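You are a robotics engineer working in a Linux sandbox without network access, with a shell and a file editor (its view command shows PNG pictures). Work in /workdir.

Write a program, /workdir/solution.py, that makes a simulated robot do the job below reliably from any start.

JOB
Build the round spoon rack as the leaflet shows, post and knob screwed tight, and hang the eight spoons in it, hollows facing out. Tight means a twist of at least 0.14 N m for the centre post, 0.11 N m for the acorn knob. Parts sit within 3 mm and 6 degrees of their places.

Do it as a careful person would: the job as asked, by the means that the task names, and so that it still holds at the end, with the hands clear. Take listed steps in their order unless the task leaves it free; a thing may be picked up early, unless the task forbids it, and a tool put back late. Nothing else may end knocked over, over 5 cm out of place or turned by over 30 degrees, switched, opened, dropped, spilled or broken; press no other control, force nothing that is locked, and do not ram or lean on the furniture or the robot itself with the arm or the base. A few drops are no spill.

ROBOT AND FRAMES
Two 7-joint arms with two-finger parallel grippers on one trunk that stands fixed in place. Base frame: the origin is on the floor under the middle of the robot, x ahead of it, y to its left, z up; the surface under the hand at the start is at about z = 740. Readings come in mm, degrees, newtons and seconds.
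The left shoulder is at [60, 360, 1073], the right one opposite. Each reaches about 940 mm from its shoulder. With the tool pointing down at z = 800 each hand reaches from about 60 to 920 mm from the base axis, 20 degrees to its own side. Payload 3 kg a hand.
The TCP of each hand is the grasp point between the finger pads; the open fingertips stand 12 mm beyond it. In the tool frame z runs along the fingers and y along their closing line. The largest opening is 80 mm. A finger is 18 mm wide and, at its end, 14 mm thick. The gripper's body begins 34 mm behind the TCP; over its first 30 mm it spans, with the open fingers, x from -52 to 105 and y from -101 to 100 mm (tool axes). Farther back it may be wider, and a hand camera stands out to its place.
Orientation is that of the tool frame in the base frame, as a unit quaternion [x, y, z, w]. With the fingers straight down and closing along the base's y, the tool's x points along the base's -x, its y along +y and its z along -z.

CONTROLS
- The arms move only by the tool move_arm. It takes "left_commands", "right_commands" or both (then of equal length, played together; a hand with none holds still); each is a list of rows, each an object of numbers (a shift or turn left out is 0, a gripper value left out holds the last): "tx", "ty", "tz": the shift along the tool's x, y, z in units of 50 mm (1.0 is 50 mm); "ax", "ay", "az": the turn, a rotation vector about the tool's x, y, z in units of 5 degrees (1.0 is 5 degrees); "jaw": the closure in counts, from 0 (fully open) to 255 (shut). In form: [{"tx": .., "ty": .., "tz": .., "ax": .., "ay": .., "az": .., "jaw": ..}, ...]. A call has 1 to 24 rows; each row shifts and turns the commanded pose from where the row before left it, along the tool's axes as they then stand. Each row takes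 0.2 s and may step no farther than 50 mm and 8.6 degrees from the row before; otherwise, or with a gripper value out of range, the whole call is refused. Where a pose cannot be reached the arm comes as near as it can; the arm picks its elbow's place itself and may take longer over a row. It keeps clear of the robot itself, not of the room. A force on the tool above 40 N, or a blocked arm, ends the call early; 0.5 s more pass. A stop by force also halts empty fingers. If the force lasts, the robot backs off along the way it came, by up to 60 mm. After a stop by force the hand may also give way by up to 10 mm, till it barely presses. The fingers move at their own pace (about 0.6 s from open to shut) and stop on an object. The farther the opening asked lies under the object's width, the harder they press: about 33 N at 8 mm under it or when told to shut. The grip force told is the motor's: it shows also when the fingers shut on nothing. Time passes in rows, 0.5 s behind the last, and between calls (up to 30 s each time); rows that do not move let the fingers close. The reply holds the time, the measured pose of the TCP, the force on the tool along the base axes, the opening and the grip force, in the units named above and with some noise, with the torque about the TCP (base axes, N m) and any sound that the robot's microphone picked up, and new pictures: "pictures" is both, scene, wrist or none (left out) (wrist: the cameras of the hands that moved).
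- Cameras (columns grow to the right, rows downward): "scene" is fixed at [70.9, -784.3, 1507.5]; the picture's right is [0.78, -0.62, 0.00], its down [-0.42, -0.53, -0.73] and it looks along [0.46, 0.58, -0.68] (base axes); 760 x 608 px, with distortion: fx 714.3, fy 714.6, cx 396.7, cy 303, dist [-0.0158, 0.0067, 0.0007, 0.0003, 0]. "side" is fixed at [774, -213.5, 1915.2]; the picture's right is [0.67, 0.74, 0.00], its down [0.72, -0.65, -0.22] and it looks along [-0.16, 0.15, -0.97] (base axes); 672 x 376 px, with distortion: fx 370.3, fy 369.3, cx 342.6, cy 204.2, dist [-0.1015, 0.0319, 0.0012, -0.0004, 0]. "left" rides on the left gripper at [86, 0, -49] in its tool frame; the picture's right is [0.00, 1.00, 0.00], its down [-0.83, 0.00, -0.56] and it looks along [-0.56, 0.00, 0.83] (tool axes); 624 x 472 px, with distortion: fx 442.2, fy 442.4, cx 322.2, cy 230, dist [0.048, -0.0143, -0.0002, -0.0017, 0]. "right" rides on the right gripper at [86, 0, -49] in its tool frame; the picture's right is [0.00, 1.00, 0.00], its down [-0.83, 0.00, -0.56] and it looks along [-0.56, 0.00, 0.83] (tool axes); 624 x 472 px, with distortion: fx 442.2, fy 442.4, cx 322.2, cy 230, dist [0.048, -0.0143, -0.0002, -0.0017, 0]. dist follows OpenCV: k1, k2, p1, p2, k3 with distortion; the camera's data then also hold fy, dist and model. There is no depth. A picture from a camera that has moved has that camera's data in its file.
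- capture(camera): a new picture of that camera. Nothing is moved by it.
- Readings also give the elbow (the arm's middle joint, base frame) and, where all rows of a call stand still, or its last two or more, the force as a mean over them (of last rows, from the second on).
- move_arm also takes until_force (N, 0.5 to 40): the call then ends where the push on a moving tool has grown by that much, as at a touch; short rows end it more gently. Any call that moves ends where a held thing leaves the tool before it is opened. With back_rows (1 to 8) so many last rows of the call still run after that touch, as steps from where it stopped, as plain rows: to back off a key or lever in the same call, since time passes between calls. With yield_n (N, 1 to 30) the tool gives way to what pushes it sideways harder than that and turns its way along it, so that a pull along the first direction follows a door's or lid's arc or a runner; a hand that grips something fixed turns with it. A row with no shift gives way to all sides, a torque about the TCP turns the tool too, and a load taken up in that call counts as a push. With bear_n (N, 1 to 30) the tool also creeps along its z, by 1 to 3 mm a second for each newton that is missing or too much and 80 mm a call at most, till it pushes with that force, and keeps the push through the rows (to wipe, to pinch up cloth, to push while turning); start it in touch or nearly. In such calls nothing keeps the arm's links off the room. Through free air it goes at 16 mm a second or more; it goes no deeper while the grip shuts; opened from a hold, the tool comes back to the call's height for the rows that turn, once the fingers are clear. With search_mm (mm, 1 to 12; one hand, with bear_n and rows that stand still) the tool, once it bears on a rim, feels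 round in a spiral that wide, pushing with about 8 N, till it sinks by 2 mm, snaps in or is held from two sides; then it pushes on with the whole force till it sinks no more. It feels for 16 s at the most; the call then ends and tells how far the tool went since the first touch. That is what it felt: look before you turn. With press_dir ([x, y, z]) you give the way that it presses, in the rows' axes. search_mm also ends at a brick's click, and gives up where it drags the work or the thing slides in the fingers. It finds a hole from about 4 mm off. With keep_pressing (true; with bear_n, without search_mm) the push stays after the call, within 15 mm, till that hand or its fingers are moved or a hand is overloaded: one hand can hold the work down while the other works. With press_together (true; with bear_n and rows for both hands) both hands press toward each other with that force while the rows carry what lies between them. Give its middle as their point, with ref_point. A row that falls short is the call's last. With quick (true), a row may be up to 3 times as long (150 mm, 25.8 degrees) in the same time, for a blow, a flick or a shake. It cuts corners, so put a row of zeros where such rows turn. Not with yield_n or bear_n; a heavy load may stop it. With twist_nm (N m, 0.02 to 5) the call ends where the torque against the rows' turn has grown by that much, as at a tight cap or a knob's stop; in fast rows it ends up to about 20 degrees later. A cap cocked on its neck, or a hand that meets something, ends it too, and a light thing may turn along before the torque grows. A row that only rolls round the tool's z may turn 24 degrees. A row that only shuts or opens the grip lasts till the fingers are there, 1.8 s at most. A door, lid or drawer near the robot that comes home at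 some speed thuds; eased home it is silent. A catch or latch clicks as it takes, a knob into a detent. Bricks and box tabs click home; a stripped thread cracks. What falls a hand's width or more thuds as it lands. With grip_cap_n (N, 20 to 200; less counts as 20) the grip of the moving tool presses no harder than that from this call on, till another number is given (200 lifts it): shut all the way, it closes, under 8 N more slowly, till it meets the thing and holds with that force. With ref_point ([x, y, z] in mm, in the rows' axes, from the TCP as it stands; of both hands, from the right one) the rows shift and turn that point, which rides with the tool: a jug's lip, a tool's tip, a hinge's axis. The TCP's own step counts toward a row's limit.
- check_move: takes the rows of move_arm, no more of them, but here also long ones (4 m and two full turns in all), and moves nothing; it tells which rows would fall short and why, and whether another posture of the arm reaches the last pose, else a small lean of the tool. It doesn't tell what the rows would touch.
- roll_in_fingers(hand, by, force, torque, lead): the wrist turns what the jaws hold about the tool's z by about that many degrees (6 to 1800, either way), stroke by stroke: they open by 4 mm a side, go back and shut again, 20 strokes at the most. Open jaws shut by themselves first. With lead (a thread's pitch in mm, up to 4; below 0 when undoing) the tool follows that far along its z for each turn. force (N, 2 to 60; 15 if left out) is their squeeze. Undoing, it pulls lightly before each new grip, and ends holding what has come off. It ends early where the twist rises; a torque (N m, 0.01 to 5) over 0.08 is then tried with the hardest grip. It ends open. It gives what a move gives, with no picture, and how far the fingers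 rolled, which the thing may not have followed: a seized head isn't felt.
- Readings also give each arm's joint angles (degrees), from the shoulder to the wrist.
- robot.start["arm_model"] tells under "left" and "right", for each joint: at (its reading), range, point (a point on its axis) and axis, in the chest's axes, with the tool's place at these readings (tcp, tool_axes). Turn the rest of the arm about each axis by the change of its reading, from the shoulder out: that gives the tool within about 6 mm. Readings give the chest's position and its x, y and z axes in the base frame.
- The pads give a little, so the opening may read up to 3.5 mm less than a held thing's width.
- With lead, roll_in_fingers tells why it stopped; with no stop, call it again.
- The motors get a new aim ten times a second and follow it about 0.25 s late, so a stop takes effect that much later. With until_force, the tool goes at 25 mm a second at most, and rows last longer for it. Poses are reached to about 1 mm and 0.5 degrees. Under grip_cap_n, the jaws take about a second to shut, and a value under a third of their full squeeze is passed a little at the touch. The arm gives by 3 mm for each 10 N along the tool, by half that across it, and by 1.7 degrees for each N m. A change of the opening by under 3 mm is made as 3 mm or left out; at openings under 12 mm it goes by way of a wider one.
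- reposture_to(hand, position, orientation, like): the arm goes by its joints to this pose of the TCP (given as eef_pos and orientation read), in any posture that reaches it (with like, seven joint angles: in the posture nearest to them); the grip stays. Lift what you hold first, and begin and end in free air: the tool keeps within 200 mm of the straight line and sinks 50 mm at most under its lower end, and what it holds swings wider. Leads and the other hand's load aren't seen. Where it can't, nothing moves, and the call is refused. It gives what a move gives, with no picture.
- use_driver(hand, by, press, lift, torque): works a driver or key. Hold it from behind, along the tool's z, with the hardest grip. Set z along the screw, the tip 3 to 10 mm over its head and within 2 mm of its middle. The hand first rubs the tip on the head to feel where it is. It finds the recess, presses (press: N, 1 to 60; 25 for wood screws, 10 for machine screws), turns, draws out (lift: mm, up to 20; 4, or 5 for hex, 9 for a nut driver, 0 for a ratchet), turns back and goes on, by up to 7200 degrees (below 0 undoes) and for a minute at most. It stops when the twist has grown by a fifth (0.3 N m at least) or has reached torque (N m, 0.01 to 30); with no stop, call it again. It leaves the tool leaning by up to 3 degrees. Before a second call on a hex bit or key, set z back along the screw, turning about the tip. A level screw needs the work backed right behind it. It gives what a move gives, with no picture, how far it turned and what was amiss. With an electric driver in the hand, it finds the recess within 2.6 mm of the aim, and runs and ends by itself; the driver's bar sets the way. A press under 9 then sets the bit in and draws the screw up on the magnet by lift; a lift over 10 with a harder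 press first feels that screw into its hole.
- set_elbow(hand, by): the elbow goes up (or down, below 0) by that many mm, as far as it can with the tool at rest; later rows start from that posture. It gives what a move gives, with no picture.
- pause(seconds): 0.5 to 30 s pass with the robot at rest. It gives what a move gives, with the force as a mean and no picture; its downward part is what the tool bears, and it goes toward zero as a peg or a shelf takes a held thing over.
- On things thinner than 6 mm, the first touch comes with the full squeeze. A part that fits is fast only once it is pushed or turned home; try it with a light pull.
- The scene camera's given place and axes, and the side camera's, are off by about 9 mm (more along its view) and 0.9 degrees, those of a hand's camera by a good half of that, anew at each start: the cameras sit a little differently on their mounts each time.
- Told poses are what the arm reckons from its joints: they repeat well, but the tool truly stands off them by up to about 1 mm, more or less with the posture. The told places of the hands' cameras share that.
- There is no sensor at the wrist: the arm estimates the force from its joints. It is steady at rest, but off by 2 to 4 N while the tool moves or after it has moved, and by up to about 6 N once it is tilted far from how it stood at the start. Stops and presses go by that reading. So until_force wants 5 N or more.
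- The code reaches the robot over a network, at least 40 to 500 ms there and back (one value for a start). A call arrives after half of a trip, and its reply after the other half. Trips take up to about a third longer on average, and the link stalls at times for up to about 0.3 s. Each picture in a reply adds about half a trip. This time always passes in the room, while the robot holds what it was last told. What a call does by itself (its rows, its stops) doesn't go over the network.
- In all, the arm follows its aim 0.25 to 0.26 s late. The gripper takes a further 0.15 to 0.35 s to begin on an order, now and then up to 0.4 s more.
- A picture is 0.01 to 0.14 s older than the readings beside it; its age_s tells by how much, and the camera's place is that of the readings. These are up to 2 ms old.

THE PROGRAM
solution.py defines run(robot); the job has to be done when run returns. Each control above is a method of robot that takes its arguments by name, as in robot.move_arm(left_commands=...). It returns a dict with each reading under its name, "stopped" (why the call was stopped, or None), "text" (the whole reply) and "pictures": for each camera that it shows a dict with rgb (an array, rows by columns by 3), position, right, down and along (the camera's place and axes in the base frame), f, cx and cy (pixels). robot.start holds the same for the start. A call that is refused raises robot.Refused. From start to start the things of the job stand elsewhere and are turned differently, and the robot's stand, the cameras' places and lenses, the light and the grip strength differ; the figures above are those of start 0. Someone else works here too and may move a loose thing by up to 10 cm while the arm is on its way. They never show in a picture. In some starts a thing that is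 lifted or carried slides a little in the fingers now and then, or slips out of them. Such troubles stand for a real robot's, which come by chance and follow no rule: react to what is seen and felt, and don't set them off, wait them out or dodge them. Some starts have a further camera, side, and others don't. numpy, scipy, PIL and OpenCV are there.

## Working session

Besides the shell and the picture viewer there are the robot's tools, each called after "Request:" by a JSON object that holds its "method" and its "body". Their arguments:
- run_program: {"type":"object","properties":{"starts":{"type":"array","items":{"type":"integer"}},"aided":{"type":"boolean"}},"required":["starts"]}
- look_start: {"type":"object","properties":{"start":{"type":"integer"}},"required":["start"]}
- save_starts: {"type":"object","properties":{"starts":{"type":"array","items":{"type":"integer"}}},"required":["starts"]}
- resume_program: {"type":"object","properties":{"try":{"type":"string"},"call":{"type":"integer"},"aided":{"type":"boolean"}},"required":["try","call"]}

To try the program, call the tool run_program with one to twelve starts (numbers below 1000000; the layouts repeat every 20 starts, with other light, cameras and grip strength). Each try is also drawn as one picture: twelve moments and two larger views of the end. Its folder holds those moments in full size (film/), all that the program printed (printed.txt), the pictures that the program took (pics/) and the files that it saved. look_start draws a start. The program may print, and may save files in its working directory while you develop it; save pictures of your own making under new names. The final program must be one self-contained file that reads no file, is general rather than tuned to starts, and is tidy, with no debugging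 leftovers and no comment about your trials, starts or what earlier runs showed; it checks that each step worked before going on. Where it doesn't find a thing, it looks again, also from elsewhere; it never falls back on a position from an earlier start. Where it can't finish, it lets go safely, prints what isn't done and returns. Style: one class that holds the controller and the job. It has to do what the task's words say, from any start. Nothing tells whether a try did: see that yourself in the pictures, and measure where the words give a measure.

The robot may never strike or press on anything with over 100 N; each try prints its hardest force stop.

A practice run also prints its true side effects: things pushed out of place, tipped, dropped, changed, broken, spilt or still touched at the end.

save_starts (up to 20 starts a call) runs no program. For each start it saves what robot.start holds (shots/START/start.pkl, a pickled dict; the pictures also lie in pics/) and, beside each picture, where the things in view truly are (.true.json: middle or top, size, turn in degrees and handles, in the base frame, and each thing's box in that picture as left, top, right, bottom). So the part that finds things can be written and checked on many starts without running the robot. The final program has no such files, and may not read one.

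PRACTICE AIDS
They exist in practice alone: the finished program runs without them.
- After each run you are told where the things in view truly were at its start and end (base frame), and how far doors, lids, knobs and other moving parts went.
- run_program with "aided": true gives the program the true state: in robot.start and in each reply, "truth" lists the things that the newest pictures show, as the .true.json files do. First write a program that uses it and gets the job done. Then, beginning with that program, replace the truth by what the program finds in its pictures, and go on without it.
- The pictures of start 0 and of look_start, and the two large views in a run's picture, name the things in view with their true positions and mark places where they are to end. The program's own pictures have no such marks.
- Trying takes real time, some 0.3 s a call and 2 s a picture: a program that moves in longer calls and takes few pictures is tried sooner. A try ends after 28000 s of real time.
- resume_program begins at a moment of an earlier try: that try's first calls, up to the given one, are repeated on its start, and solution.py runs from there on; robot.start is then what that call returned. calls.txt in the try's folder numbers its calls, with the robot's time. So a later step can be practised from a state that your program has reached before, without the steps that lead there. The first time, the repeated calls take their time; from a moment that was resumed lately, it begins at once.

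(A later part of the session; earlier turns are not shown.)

View /workdir/v/a.png

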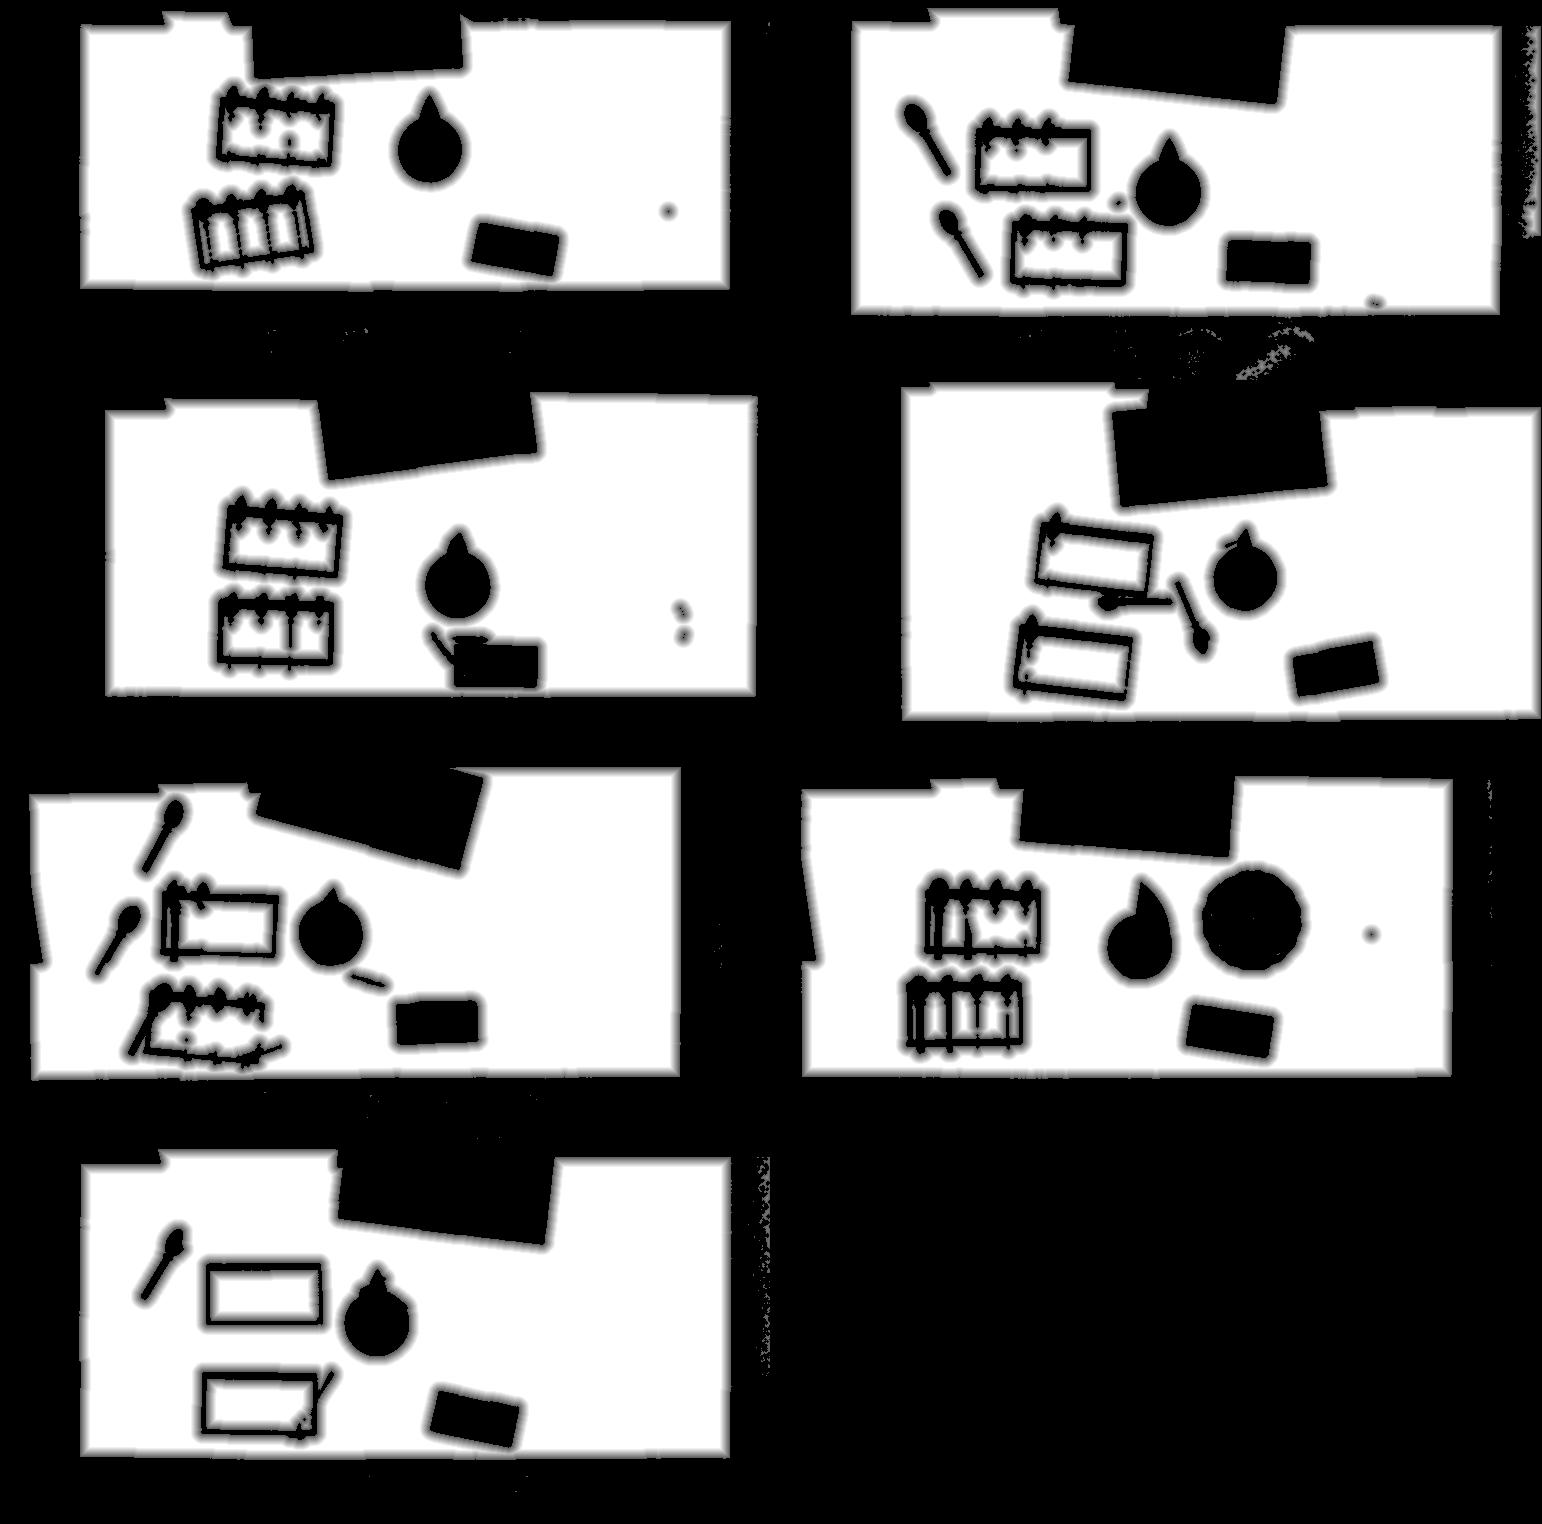

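```bash
cd /workdir && ls && wc -l src/*.py && cat src/00_head.py src/10_geom.py src/15_parts.py
```

```text
__pycache__
ba0.py
bench.py
dry.py
ed.py
endv.py
hov.pkl
hov.py
lay.py
lg.sh
lib1.py
lib2.py
mk.sh
montage.py
o0.txt
o1.txt
off.py
old
pics
pk.py
rect.py
runs
shots
solution.py
src
start0
t.py
t2.py
tools.py
top.txt
tr.py
v
    28 src/00_head.py
   155 src/10_geom.py
   128 src/15_parts.py
   380 src/20_vision.py
   261 src/30_motion.py
   177 src/40_look.py
   278 src/50_hands.py
   388 src/60_job.py
     8 src/x1.py
    27 src/x2.py
     2 src/x3.py
    19 src/x4.py
    34 src/x5.py
     4 src/x6.py
     3 src/x7.py
    23 src/x_common.py
    96 src/x_dev.py
    17 src/x_survey.py
  2028 total
"""Builds the round spoon rack with two arms and hangs its eight spoons."""
from contextlib import suppress
from itertools import product
from types import SimpleNamespace as Record

import cv2
import numpy as np
from scipy import ndimage
from scipy.spatial import cKDTree
from scipy.spatial.distance import cdist
from scipy.spatial.transform import Rotation

# Lengths are in mm, angles in degrees, forces in N. A pose is a pair: position, matrix of axes.
X, Y, Z = np.eye(3)
LEFT, RIGHT = HANDS = "left", "right"
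OTHER = {LEFT: RIGHT, RIGHT: LEFT}
TABLE = 740.0
WORKSPACE, EXTENT, CELL = np.array([580.0, -30.0, TABLE]), (380, 770), 2

# The hand camera in the tool frame, and the lean of the tool at which it looks straight down.
LENS = np.array([86.0, 0.0, -49.0])
PLUMB = 34.2
STIFFNESS = 1.7
JOINT_COST = np.array([3, 3, 2, 2, 1, 1, 0.5])
# How far from its limits each joint should stay, and how far the elbow may swing out.
JOINT_MARGIN = np.array([25, 25, 25, 10, 25, 25, 25])
ELBOW_SWING = 65.0
LOAD_PLAY = [1, 0.7, 1.5, 1, 3, 2]


# ---------------------------------------------------------------- geometry and the arms

def turn(axis, degrees):
    return Rotation.from_rotvec(np.multiply.outer(degrees, axis), degrees=True).as_matrix()


def unit(vector):
    return vector / np.linalg.norm(vector, axis=-1, keepdims=True)


def length(vector):
    return np.linalg.norm(vector, axis=-1)


def toward(heading):
    return turn(Z, heading)[..., 0]


def heading_of(vector):
    return np.degrees(np.arctan2(vector[..., 1], vector[..., 0]))


def wrapped(angle, period=360.0):
    return (angle + period / 2) % period - period / 2


def ring(radius, count, first=0.0):
    return radius * toward(first + np.arange(count) * 360.0 / count)


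def placed(points, pose):
    return points @ pose[1].T + pose[0]


def chained(frame, pose):
    return placed(pose[0], frame), frame[1] @ pose[1]


def relative(frame, pose):
    return (pose[0] - frame[0]) @ frame[1], frame[1].T @ pose[1]


def tilt_of(axes):
    return np.degrees(np.arccos(np.clip(axes[2, 2], -1, 1)))


def facing(heading, lean=0.0):
    """Tool axes with the fingers down and the camera looking toward the heading.

    A lean of PLUMB points the camera straight down, one of -90 the fingers along the heading.
    """
    return turn(Z, heading) @ turn(Y, lean) @ np.diag([-1.0, 1.0, -1.0])


def viewpoint(target, distance, heading, lean):
    """The tool pose at which the hand camera has the target in the middle of its picture."""
    axes = facing(heading, lean)
    return target - axes @ (LENS + distance * turn(Y, -PLUMB) @ Z), axes


def rows_of(steps):
    """Rows for steps (shift, turn) in the tool frame, cut to tenths so that no rounding error piles up."""
    steps = np.diff(np.round(np.cumsum(steps, 0), 1), axis=0, prepend=0) / [50, 50, 50, 5, 5, 5]
    return [dict(zip(("tx", "ty", "tz", "ax", "ay", "az"), step)) for step in steps.tolist()]


def read_arm(start, hand):
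    """The arm's joints in the base frame, with balls (link, centre, radius) that cover it."""
    model = start["arm_model"][hand]
    chest, frame = np.array(start["chest position"]), np.array(start["chest axes"])
    point, axis = np.array(model["point"]) @ frame + chest, unit(np.array(model["axis"]) @ frame)
    tcp = np.array(model["tcp"]) @ frame + chest
    tool = Rotation.from_matrix((np.array(model["tool_axes"]) @ frame).T).as_matrix()
    fore = axis[4] * np.sign(axis[4] @ (point[4] - point[3]))
    balls = [(2, point[1] + share * (point[2] - point[1]), 70) for share in (0.5, 0.75, 1)]
    balls += [(4, point[4] - back * fore, 62) for back in (384, 320, 260, 200)]
    for side in (-1, 1):
        balls.append((2, point[3] + side * 45 * axis[3], 65))
        balls += [(4, point[4] - back * fore + side * out * axis[5], radius)
                  for back, out, radius in ((150, 45, 55), (80, 72, 50), (0, 72, 58))]
    balls.append((5, point[4], 55))
    balls += [(5, tcp - back * tool[:, 2], 50) for back in (190, 240)]
    across = np.linspace(-82, 82, 9)
    hand_balls = [(0, y, -55, 22) for y in across] + [(x, y, -78, 22) for x in (-10, 10) for y in across]
    hand_balls += [(0, 0, -130, 48), (0, -62, -128, 32), (0, 62, -128, 32), (-36, 0, -58, 22), (-36, 0, -80, 22),
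                   (93, 0, -59, 21), (68, 0, -80, 12), (46, 0, -97, 12)]
    balls += [(6, tcp + tool @ ball[:3], ball[3]) for ball in hand_balls]
    link, centre, radius = map(np.array, zip(*balls))
    low, high = np.array(model["range"]).T
    return Record(at=np.array(model["at"]), low=low, high=high, point=point, axis=axis, tcp=tcp, tool=tool,
                  link=link, centre=centre, radius=radius)


def link_moves(arm, postures):
    """How each of the seven links is turned and shifted in each posture, against the model."""
    axes, shift, moves = np.eye(3), np.zeros(3), []
    for joint in range(7):
        step = turn(arm.axis[joint], postures[:, joint] - arm.at[joint])
        shift = shift + (axes @ (arm.point[joint] - step @ arm.point[joint])[..., None])[..., 0]
        axes = axes @ step
        moves.append((axes, shift))
    return (np.stack(part, 1) for part in zip(*moves))


def tool_poses(arm, postures):
    axes, shift = link_moves(arm, postures)
    return axes[:, 6] @ arm.tcp + shift[:, 6], axes[:, 6] @ arm.tool


def body_balls(arm, postures, extra=()):
    """Centres (posture, ball, xyz) and radii of the arm's balls and of more in the tool frame."""
    extra = np.reshape(extra, (-1, 4))
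    link = np.r_[arm.link, np.full(len(extra), 6)]
    centre = np.r_[arm.centre, arm.tcp + extra[:, :3] @ arm.tool.T]
    axes, shift = link_moves(arm, postures)
    return (axes[:, link] @ centre[..., None])[..., 0] + shift[:, link], np.r_[arm.radius, extra[:, 3]]


def solve_postures(arm, positions, orientations, postures, steps, ease=0.0):
    """Damped least squares from the given postures; ease draws the joints off their limits."""
    middle, half = (arm.low + arm.high) / 2, (arm.high - arm.low) / 2
    for step in range(steps + 1):
        axes, shift = link_moves(arm, postures)
        tcp = axes[:, 6] @ arm.tcp + shift[:, 6]
        twist = Rotation.from_matrix(orientations @ (axes[:, 6] @ arm.tool).swapaxes(1, 2)).as_rotvec()
        error = np.c_[(positions - tcp) / 300, twist]
        if step == steps:
            return postures, 300 * length(error)
        joints = (axes @ arm.axis[..., None])[..., 0]
        levers = tcp[:, None] - (axes @ arm.point[..., None])[..., 0] - shift
        gain = np.concatenate([np.cross(joints, levers) / 300, joints], 2)
        inverse = gain @ np.linalg.inv(gain.swapaxes(1, 2) @ gain + 1e-3 * np.eye(6))
        change = inverse @ error[..., None]
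        if ease and step < steps - 6:
            used = (postures - middle) / half
            wish = -ease * (3 * used ** 7 * [1, 1, 1, 0.1, 1, 1, 1] + 0.15 * used * [1, 0, 1, 0, 1, 0, 0])[..., None]
            change += wish - inverse @ (gain.swapaxes(1, 2) @ wish)
        change *= np.minimum(1, 0.4 / (np.abs(change).max(1, keepdims=True) + 1e-9))
        postures = np.clip(postures + np.degrees(change[..., 0]), arm.low, arm.high)


def box(centre, half, axes=np.eye(3), rounding=0.0):
    return Record(centre=np.array(centre, float), half=np.array(half, float), axes=axes, rounding=rounding)


def drum(place, radius, bottom, top):
    return box([place[0], place[1], (bottom + top) / 2], [0, 0, (top - bottom) / 2], rounding=radius)


def distance_to(solid, points):
    beyond = np.abs((points - solid.centre) @ solid.axes) - solid.half
    around = length(np.maximum(beyond[..., :2], 0)) - solid.rounding
    return np.hypot(np.maximum(around, 0), np.maximum(beyond[..., 2], 0))


# ---------------------------------------------------------------- the parts, each with z along its axis

def turned(*profile):
    """Convex pieces of a turned part from (height, radius) pairs."""
    rings = [ring(radius, 48 if radius > 20 else 24) + height * Z for height, radius in profile]
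    return [np.r_[low, high] for low, high in zip(rings, rings[1:])]


def brick(xs, ys, zs):
    return np.array(list(product(xs, ys, zs)), float)


def standing(headings=(0,)):
    return [(TABLE, turn(Z, heading)) for heading in headings]


def lying(height, headings=(0,), dip=0.0, roll=0.0):
    return [(TABLE + height, turn(Z, heading) @ turn(Y, 90 + dip) @ turn(Z, roll)) for heading in headings]


def part(name, pieces, shade, rests, bulk=(), count=1, marks=(), mark=None, upper=None, lower=None, step=1):
    """A kind of part.

    rests are the ways in which it may lie on the table, and bulk the cylinders (from, to, radius) that
    cover it. marks are small spots of another hue; mark gives the way the hue differs and their radius.
    upper and lower tell where (place on its axis, width) it is held when upright and when lying.
    It fits its place again after each turn by step.
    """
    points = np.concatenate(pieces)
    spread = length(points[:, :2])
    return Record(name=name, pieces=pieces, shade=shade, rests=rests, bulk=bulk, count=count,
                  marks=np.reshape(marks, (-1, 3)), mark=mark, upper=upper, lower=lower, step=step,
                  middle=np.average(points, 0, spread ** 2), radius=spread.max(), height=points[:, 2].max())


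TRAY = 17.5
NAIL, DIAMOND = (-1, 2.2), (1, 2.1)
HALF_SPINDLE = [(0, 2.5), (1.5, 3.5), (10, 3.5), (10, 6.6), (13, 6.6), (15.5, 4.8), (18, 5.9), (21.5, 4.4), (29, 6.4),
                (34, 4.8), (36.8, 6.9)]
BOWL = np.concatenate([ring(1, 32) @ np.array([[0, 18, 0], [0, 0, 27.5], [0, 0, 0]]) * size + [depth, 0, 128.5]
                       for depth, size in ((3, 1), (0, 0.96), (-4, 0.78), (-7, 0.4))])

FOOT = part("foot", turned((0, 65), (8, 65), (14, 50), (26, 21), (36, 11), (68, 17.5), (98, 10), (111, 9), (120, 22),
                           (125, 22), (125, 3.9), (157, 3.9), (159, 2.7)),
            "solid", [standing()], [(0, 30, 65), (30, 159, 22)])
WHEEL = part("wheel", turned((0, 96), (12, 96)), "red", [standing()], [(0, 12, 98), (12, 26, 18)],
             marks=np.r_[ring(32, 16), ring(66, 16), ring(82, 8, 22.5)] + 12 * Z, mark=NAIL, upper=(26, 36))
CROWN = part("crown", turned((0, 61), (10, 61)), "red", [standing()], [(0, 10, 63), (10, 22, 18)],
             marks=ring(32, 16) + 10 * Z, mark=NAIL, upper=(23.8, 36), step=45)
POST = part("post", turned((0, 14), (10, 14), (15, 10.8), (21, 13), (27, 10.8), (32, 14), (42, 14),
                           (42, 3.7), (69, 3.7), (72, 2.2)),
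            "wood", [lying(14, range(0, 360, 10)), standing()], [(0, 72, 14)], upper=(43, 28), lower=(6, 28))
KNOB = part("knob", turned((0, 14), (14, 14), (17.5, 8.5), (23, 11.3), (27, 12), (31, 10.3), (40, 2)),
            "wood", [lying(16, range(0, 360, 15), dip=8), standing()], [(0, 40, 14)], upper=(16, 28), lower=(3, 28))
SPINDLE = part("spindle", turned(*HALF_SPINDLE, *[(76 - z, r) for z, r in HALF_SPINDLE[::-1]]),
               "pale", [lying(6.5, range(-120, 60, 6)), standing()], [(0, 76, 6.5)], 8, upper=(66, 13), lower=(18, 13))
# A spoon's origin is the end of its handle, and its hollow faces along x.
SPOON = part("spoon", [brick((-2.7, 2.7), (-5.4, 5.4), (0.8, 102)), brick((-4.2, 4.2), (-8.8, 8.8), (92, 97)), BOWL],
             "pale", [lying(TRAY, range(0, 360, 5), roll=180)], [(0, 100, 7), (105, 156, 18)], 8,
             [(3, 0, z) for z in (26, 38, 50, 62)], DIAMOND, upper=(133.5, 36), lower=(70, 11), step=360)
# The ways (height of the origin, axes) in which a spoon lies on a tray or on the table, with its hollow up or
# down, and a spindle on the table or on the block.
BEDS = {"spoon": lying(TRAY, roll=180) + lying(2.7, dip=-2.7, roll=180) + lying(3.5), "spindle": lying(6.5) + lying(22.5)}
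# Further places (on the axis, width) by which a lying part can be drawn out of a narrow spot.
HOLDS = {"spoon": [(15, 11), (128, 36)], "spindle": [(38, 13), (58, 13)], "post": [(36, 28)], "knob": []}
BLOCK = part("block", [brick((-82, 82), (-40, 40), (0, 16))], "wood", [standing(range(0, 180, 6))], [(0, 16, 42)])
LEAFLET_EDGE = part("leaflet", [brick((0, 40), (-213, 213), (0, 1))], "solid", [standing(range(-40, 41, 3))])

# The nails that show once the crown is on.
CAGE = part("cage", WHEEL.pieces, "red", [], marks=np.r_[CROWN.marks + 68 * Z, WHEEL.marks[16:]], mark=NAIL)

KINDS = WHEEL, CROWN, FOOT, BLOCK, SPOON, POST, KNOB, SPINDLE

BLOCK_HOLES = brick((-63, -21, 21, 63), (-22, 22), (6,))
WHEEL_HEIGHT, STUD_LENGTH = 125.0, 34.0
# How far from the rack's axis a thing has to lie for a hand to get down to it beside the wheel.
HAND_ROOM = 205.0
TENON, HANDLE, THREAD = 10.0, 92.0, 8.0
# The pitch of each thread and the angle through which it runs to its stop.
THREADS = {"post": (2.0, 1440.0), "knob": (1.25, 2160.0)}
FIRST_STROKE, TWIST = 260.0, 15.0
# Where the parts belong, in the frame of the wheel on its foot.
SEATS = {"foot": [(-WHEEL_HEIGHT * Z, np.eye(3))], "wheel": [(0 * Z, np.eye(3))], "post": [(26 * Z, np.eye(3))],
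         "crown": [(68 * Z, np.eye(3))], "knob": [(90 * Z, np.eye(3))],
         "spindle": [(spoke + (12 - TENON) * Z, np.eye(3)) for spoke in ring(50, 8, 22.5)],
         "spoon": [(spoke + (12 - HANDLE) * Z, turn(Z, heading_of(spoke))) for spoke in ring(82, 8)]}
# Level discs (height over the wheel's seat, radius) that hide from a camera what the rack hides.
RACK_DISCS = (-90, 25), (-60, 20), (-30, 20), (0, 100), (12, 100), (45, 90), (80, 85)
# Where a spoon may be brought before it goes over its slot, in the frame of its seat, best first.
GATES = np.array([[45, 0, HANDLE + 40], [0, 0, HANDLE + 70], [45, 0, HANDLE + 20]])
# How the hand may lean to take a lying part; a part that is to be passed on leaves room for less.
PASSING_LEANS, MOVING_LEANS = (0, -12, 10, -24), (0, 14, -14, 26, -28, -45, -60, -68)
# The spots around a measured place at which a part is tried, in turn.
TRIALS = np.r_[np.zeros((2, 3)), ring(1.3, 2), ring(1.3, 2, 90), ring(2.0, 4, 45)]


def solids_of(shape, pose):
    return [box(placed((low + high) / 2 * Z, pose), [45 * (shape is BLOCK), 0, (high - low) / 2], pose[1], radius)
            for low, high, radius in shape.bulk]


def balls_of(shape, pose):
    return [(*placed(spoke + z * Z, pose), min(radius, 18)) for low, high, radius in shape.bulk
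            for z in np.linspace(low + 6, high - 6, 1 + int((high - low) / 18))
            for spoke in (ring(radius - 18, 16) if radius > 18 else np.zeros((1, 3)))]


def holds_of(shape, pose):
    """The ways (hold, skew of the jaws) to take a part that is only to be moved, best first."""
    if is_upright(pose):
        return [(shape.upper, 0)]
    holds = [shape.lower] + HOLDS[shape.name]
    by_ends = [((shape.height / 2, shape.height), 90)] * (shape is POST or shape is SPINDLE)
    return [(hold, 0) for hold in holds] + by_ends + [(hold, skew) for skew in (22, -22, 42, -42) for hold in holds]


def opening_for(width, skew):
    return min(80, width + (11 if width < 20 else 18) + 18 * bool(skew))


def is_upright(pose):
    return pose[1][2, 2] > 0.8


def bearing(pose):
    return heading_of(pose[1][:, 0 if is_upright(pose) else 2])
```

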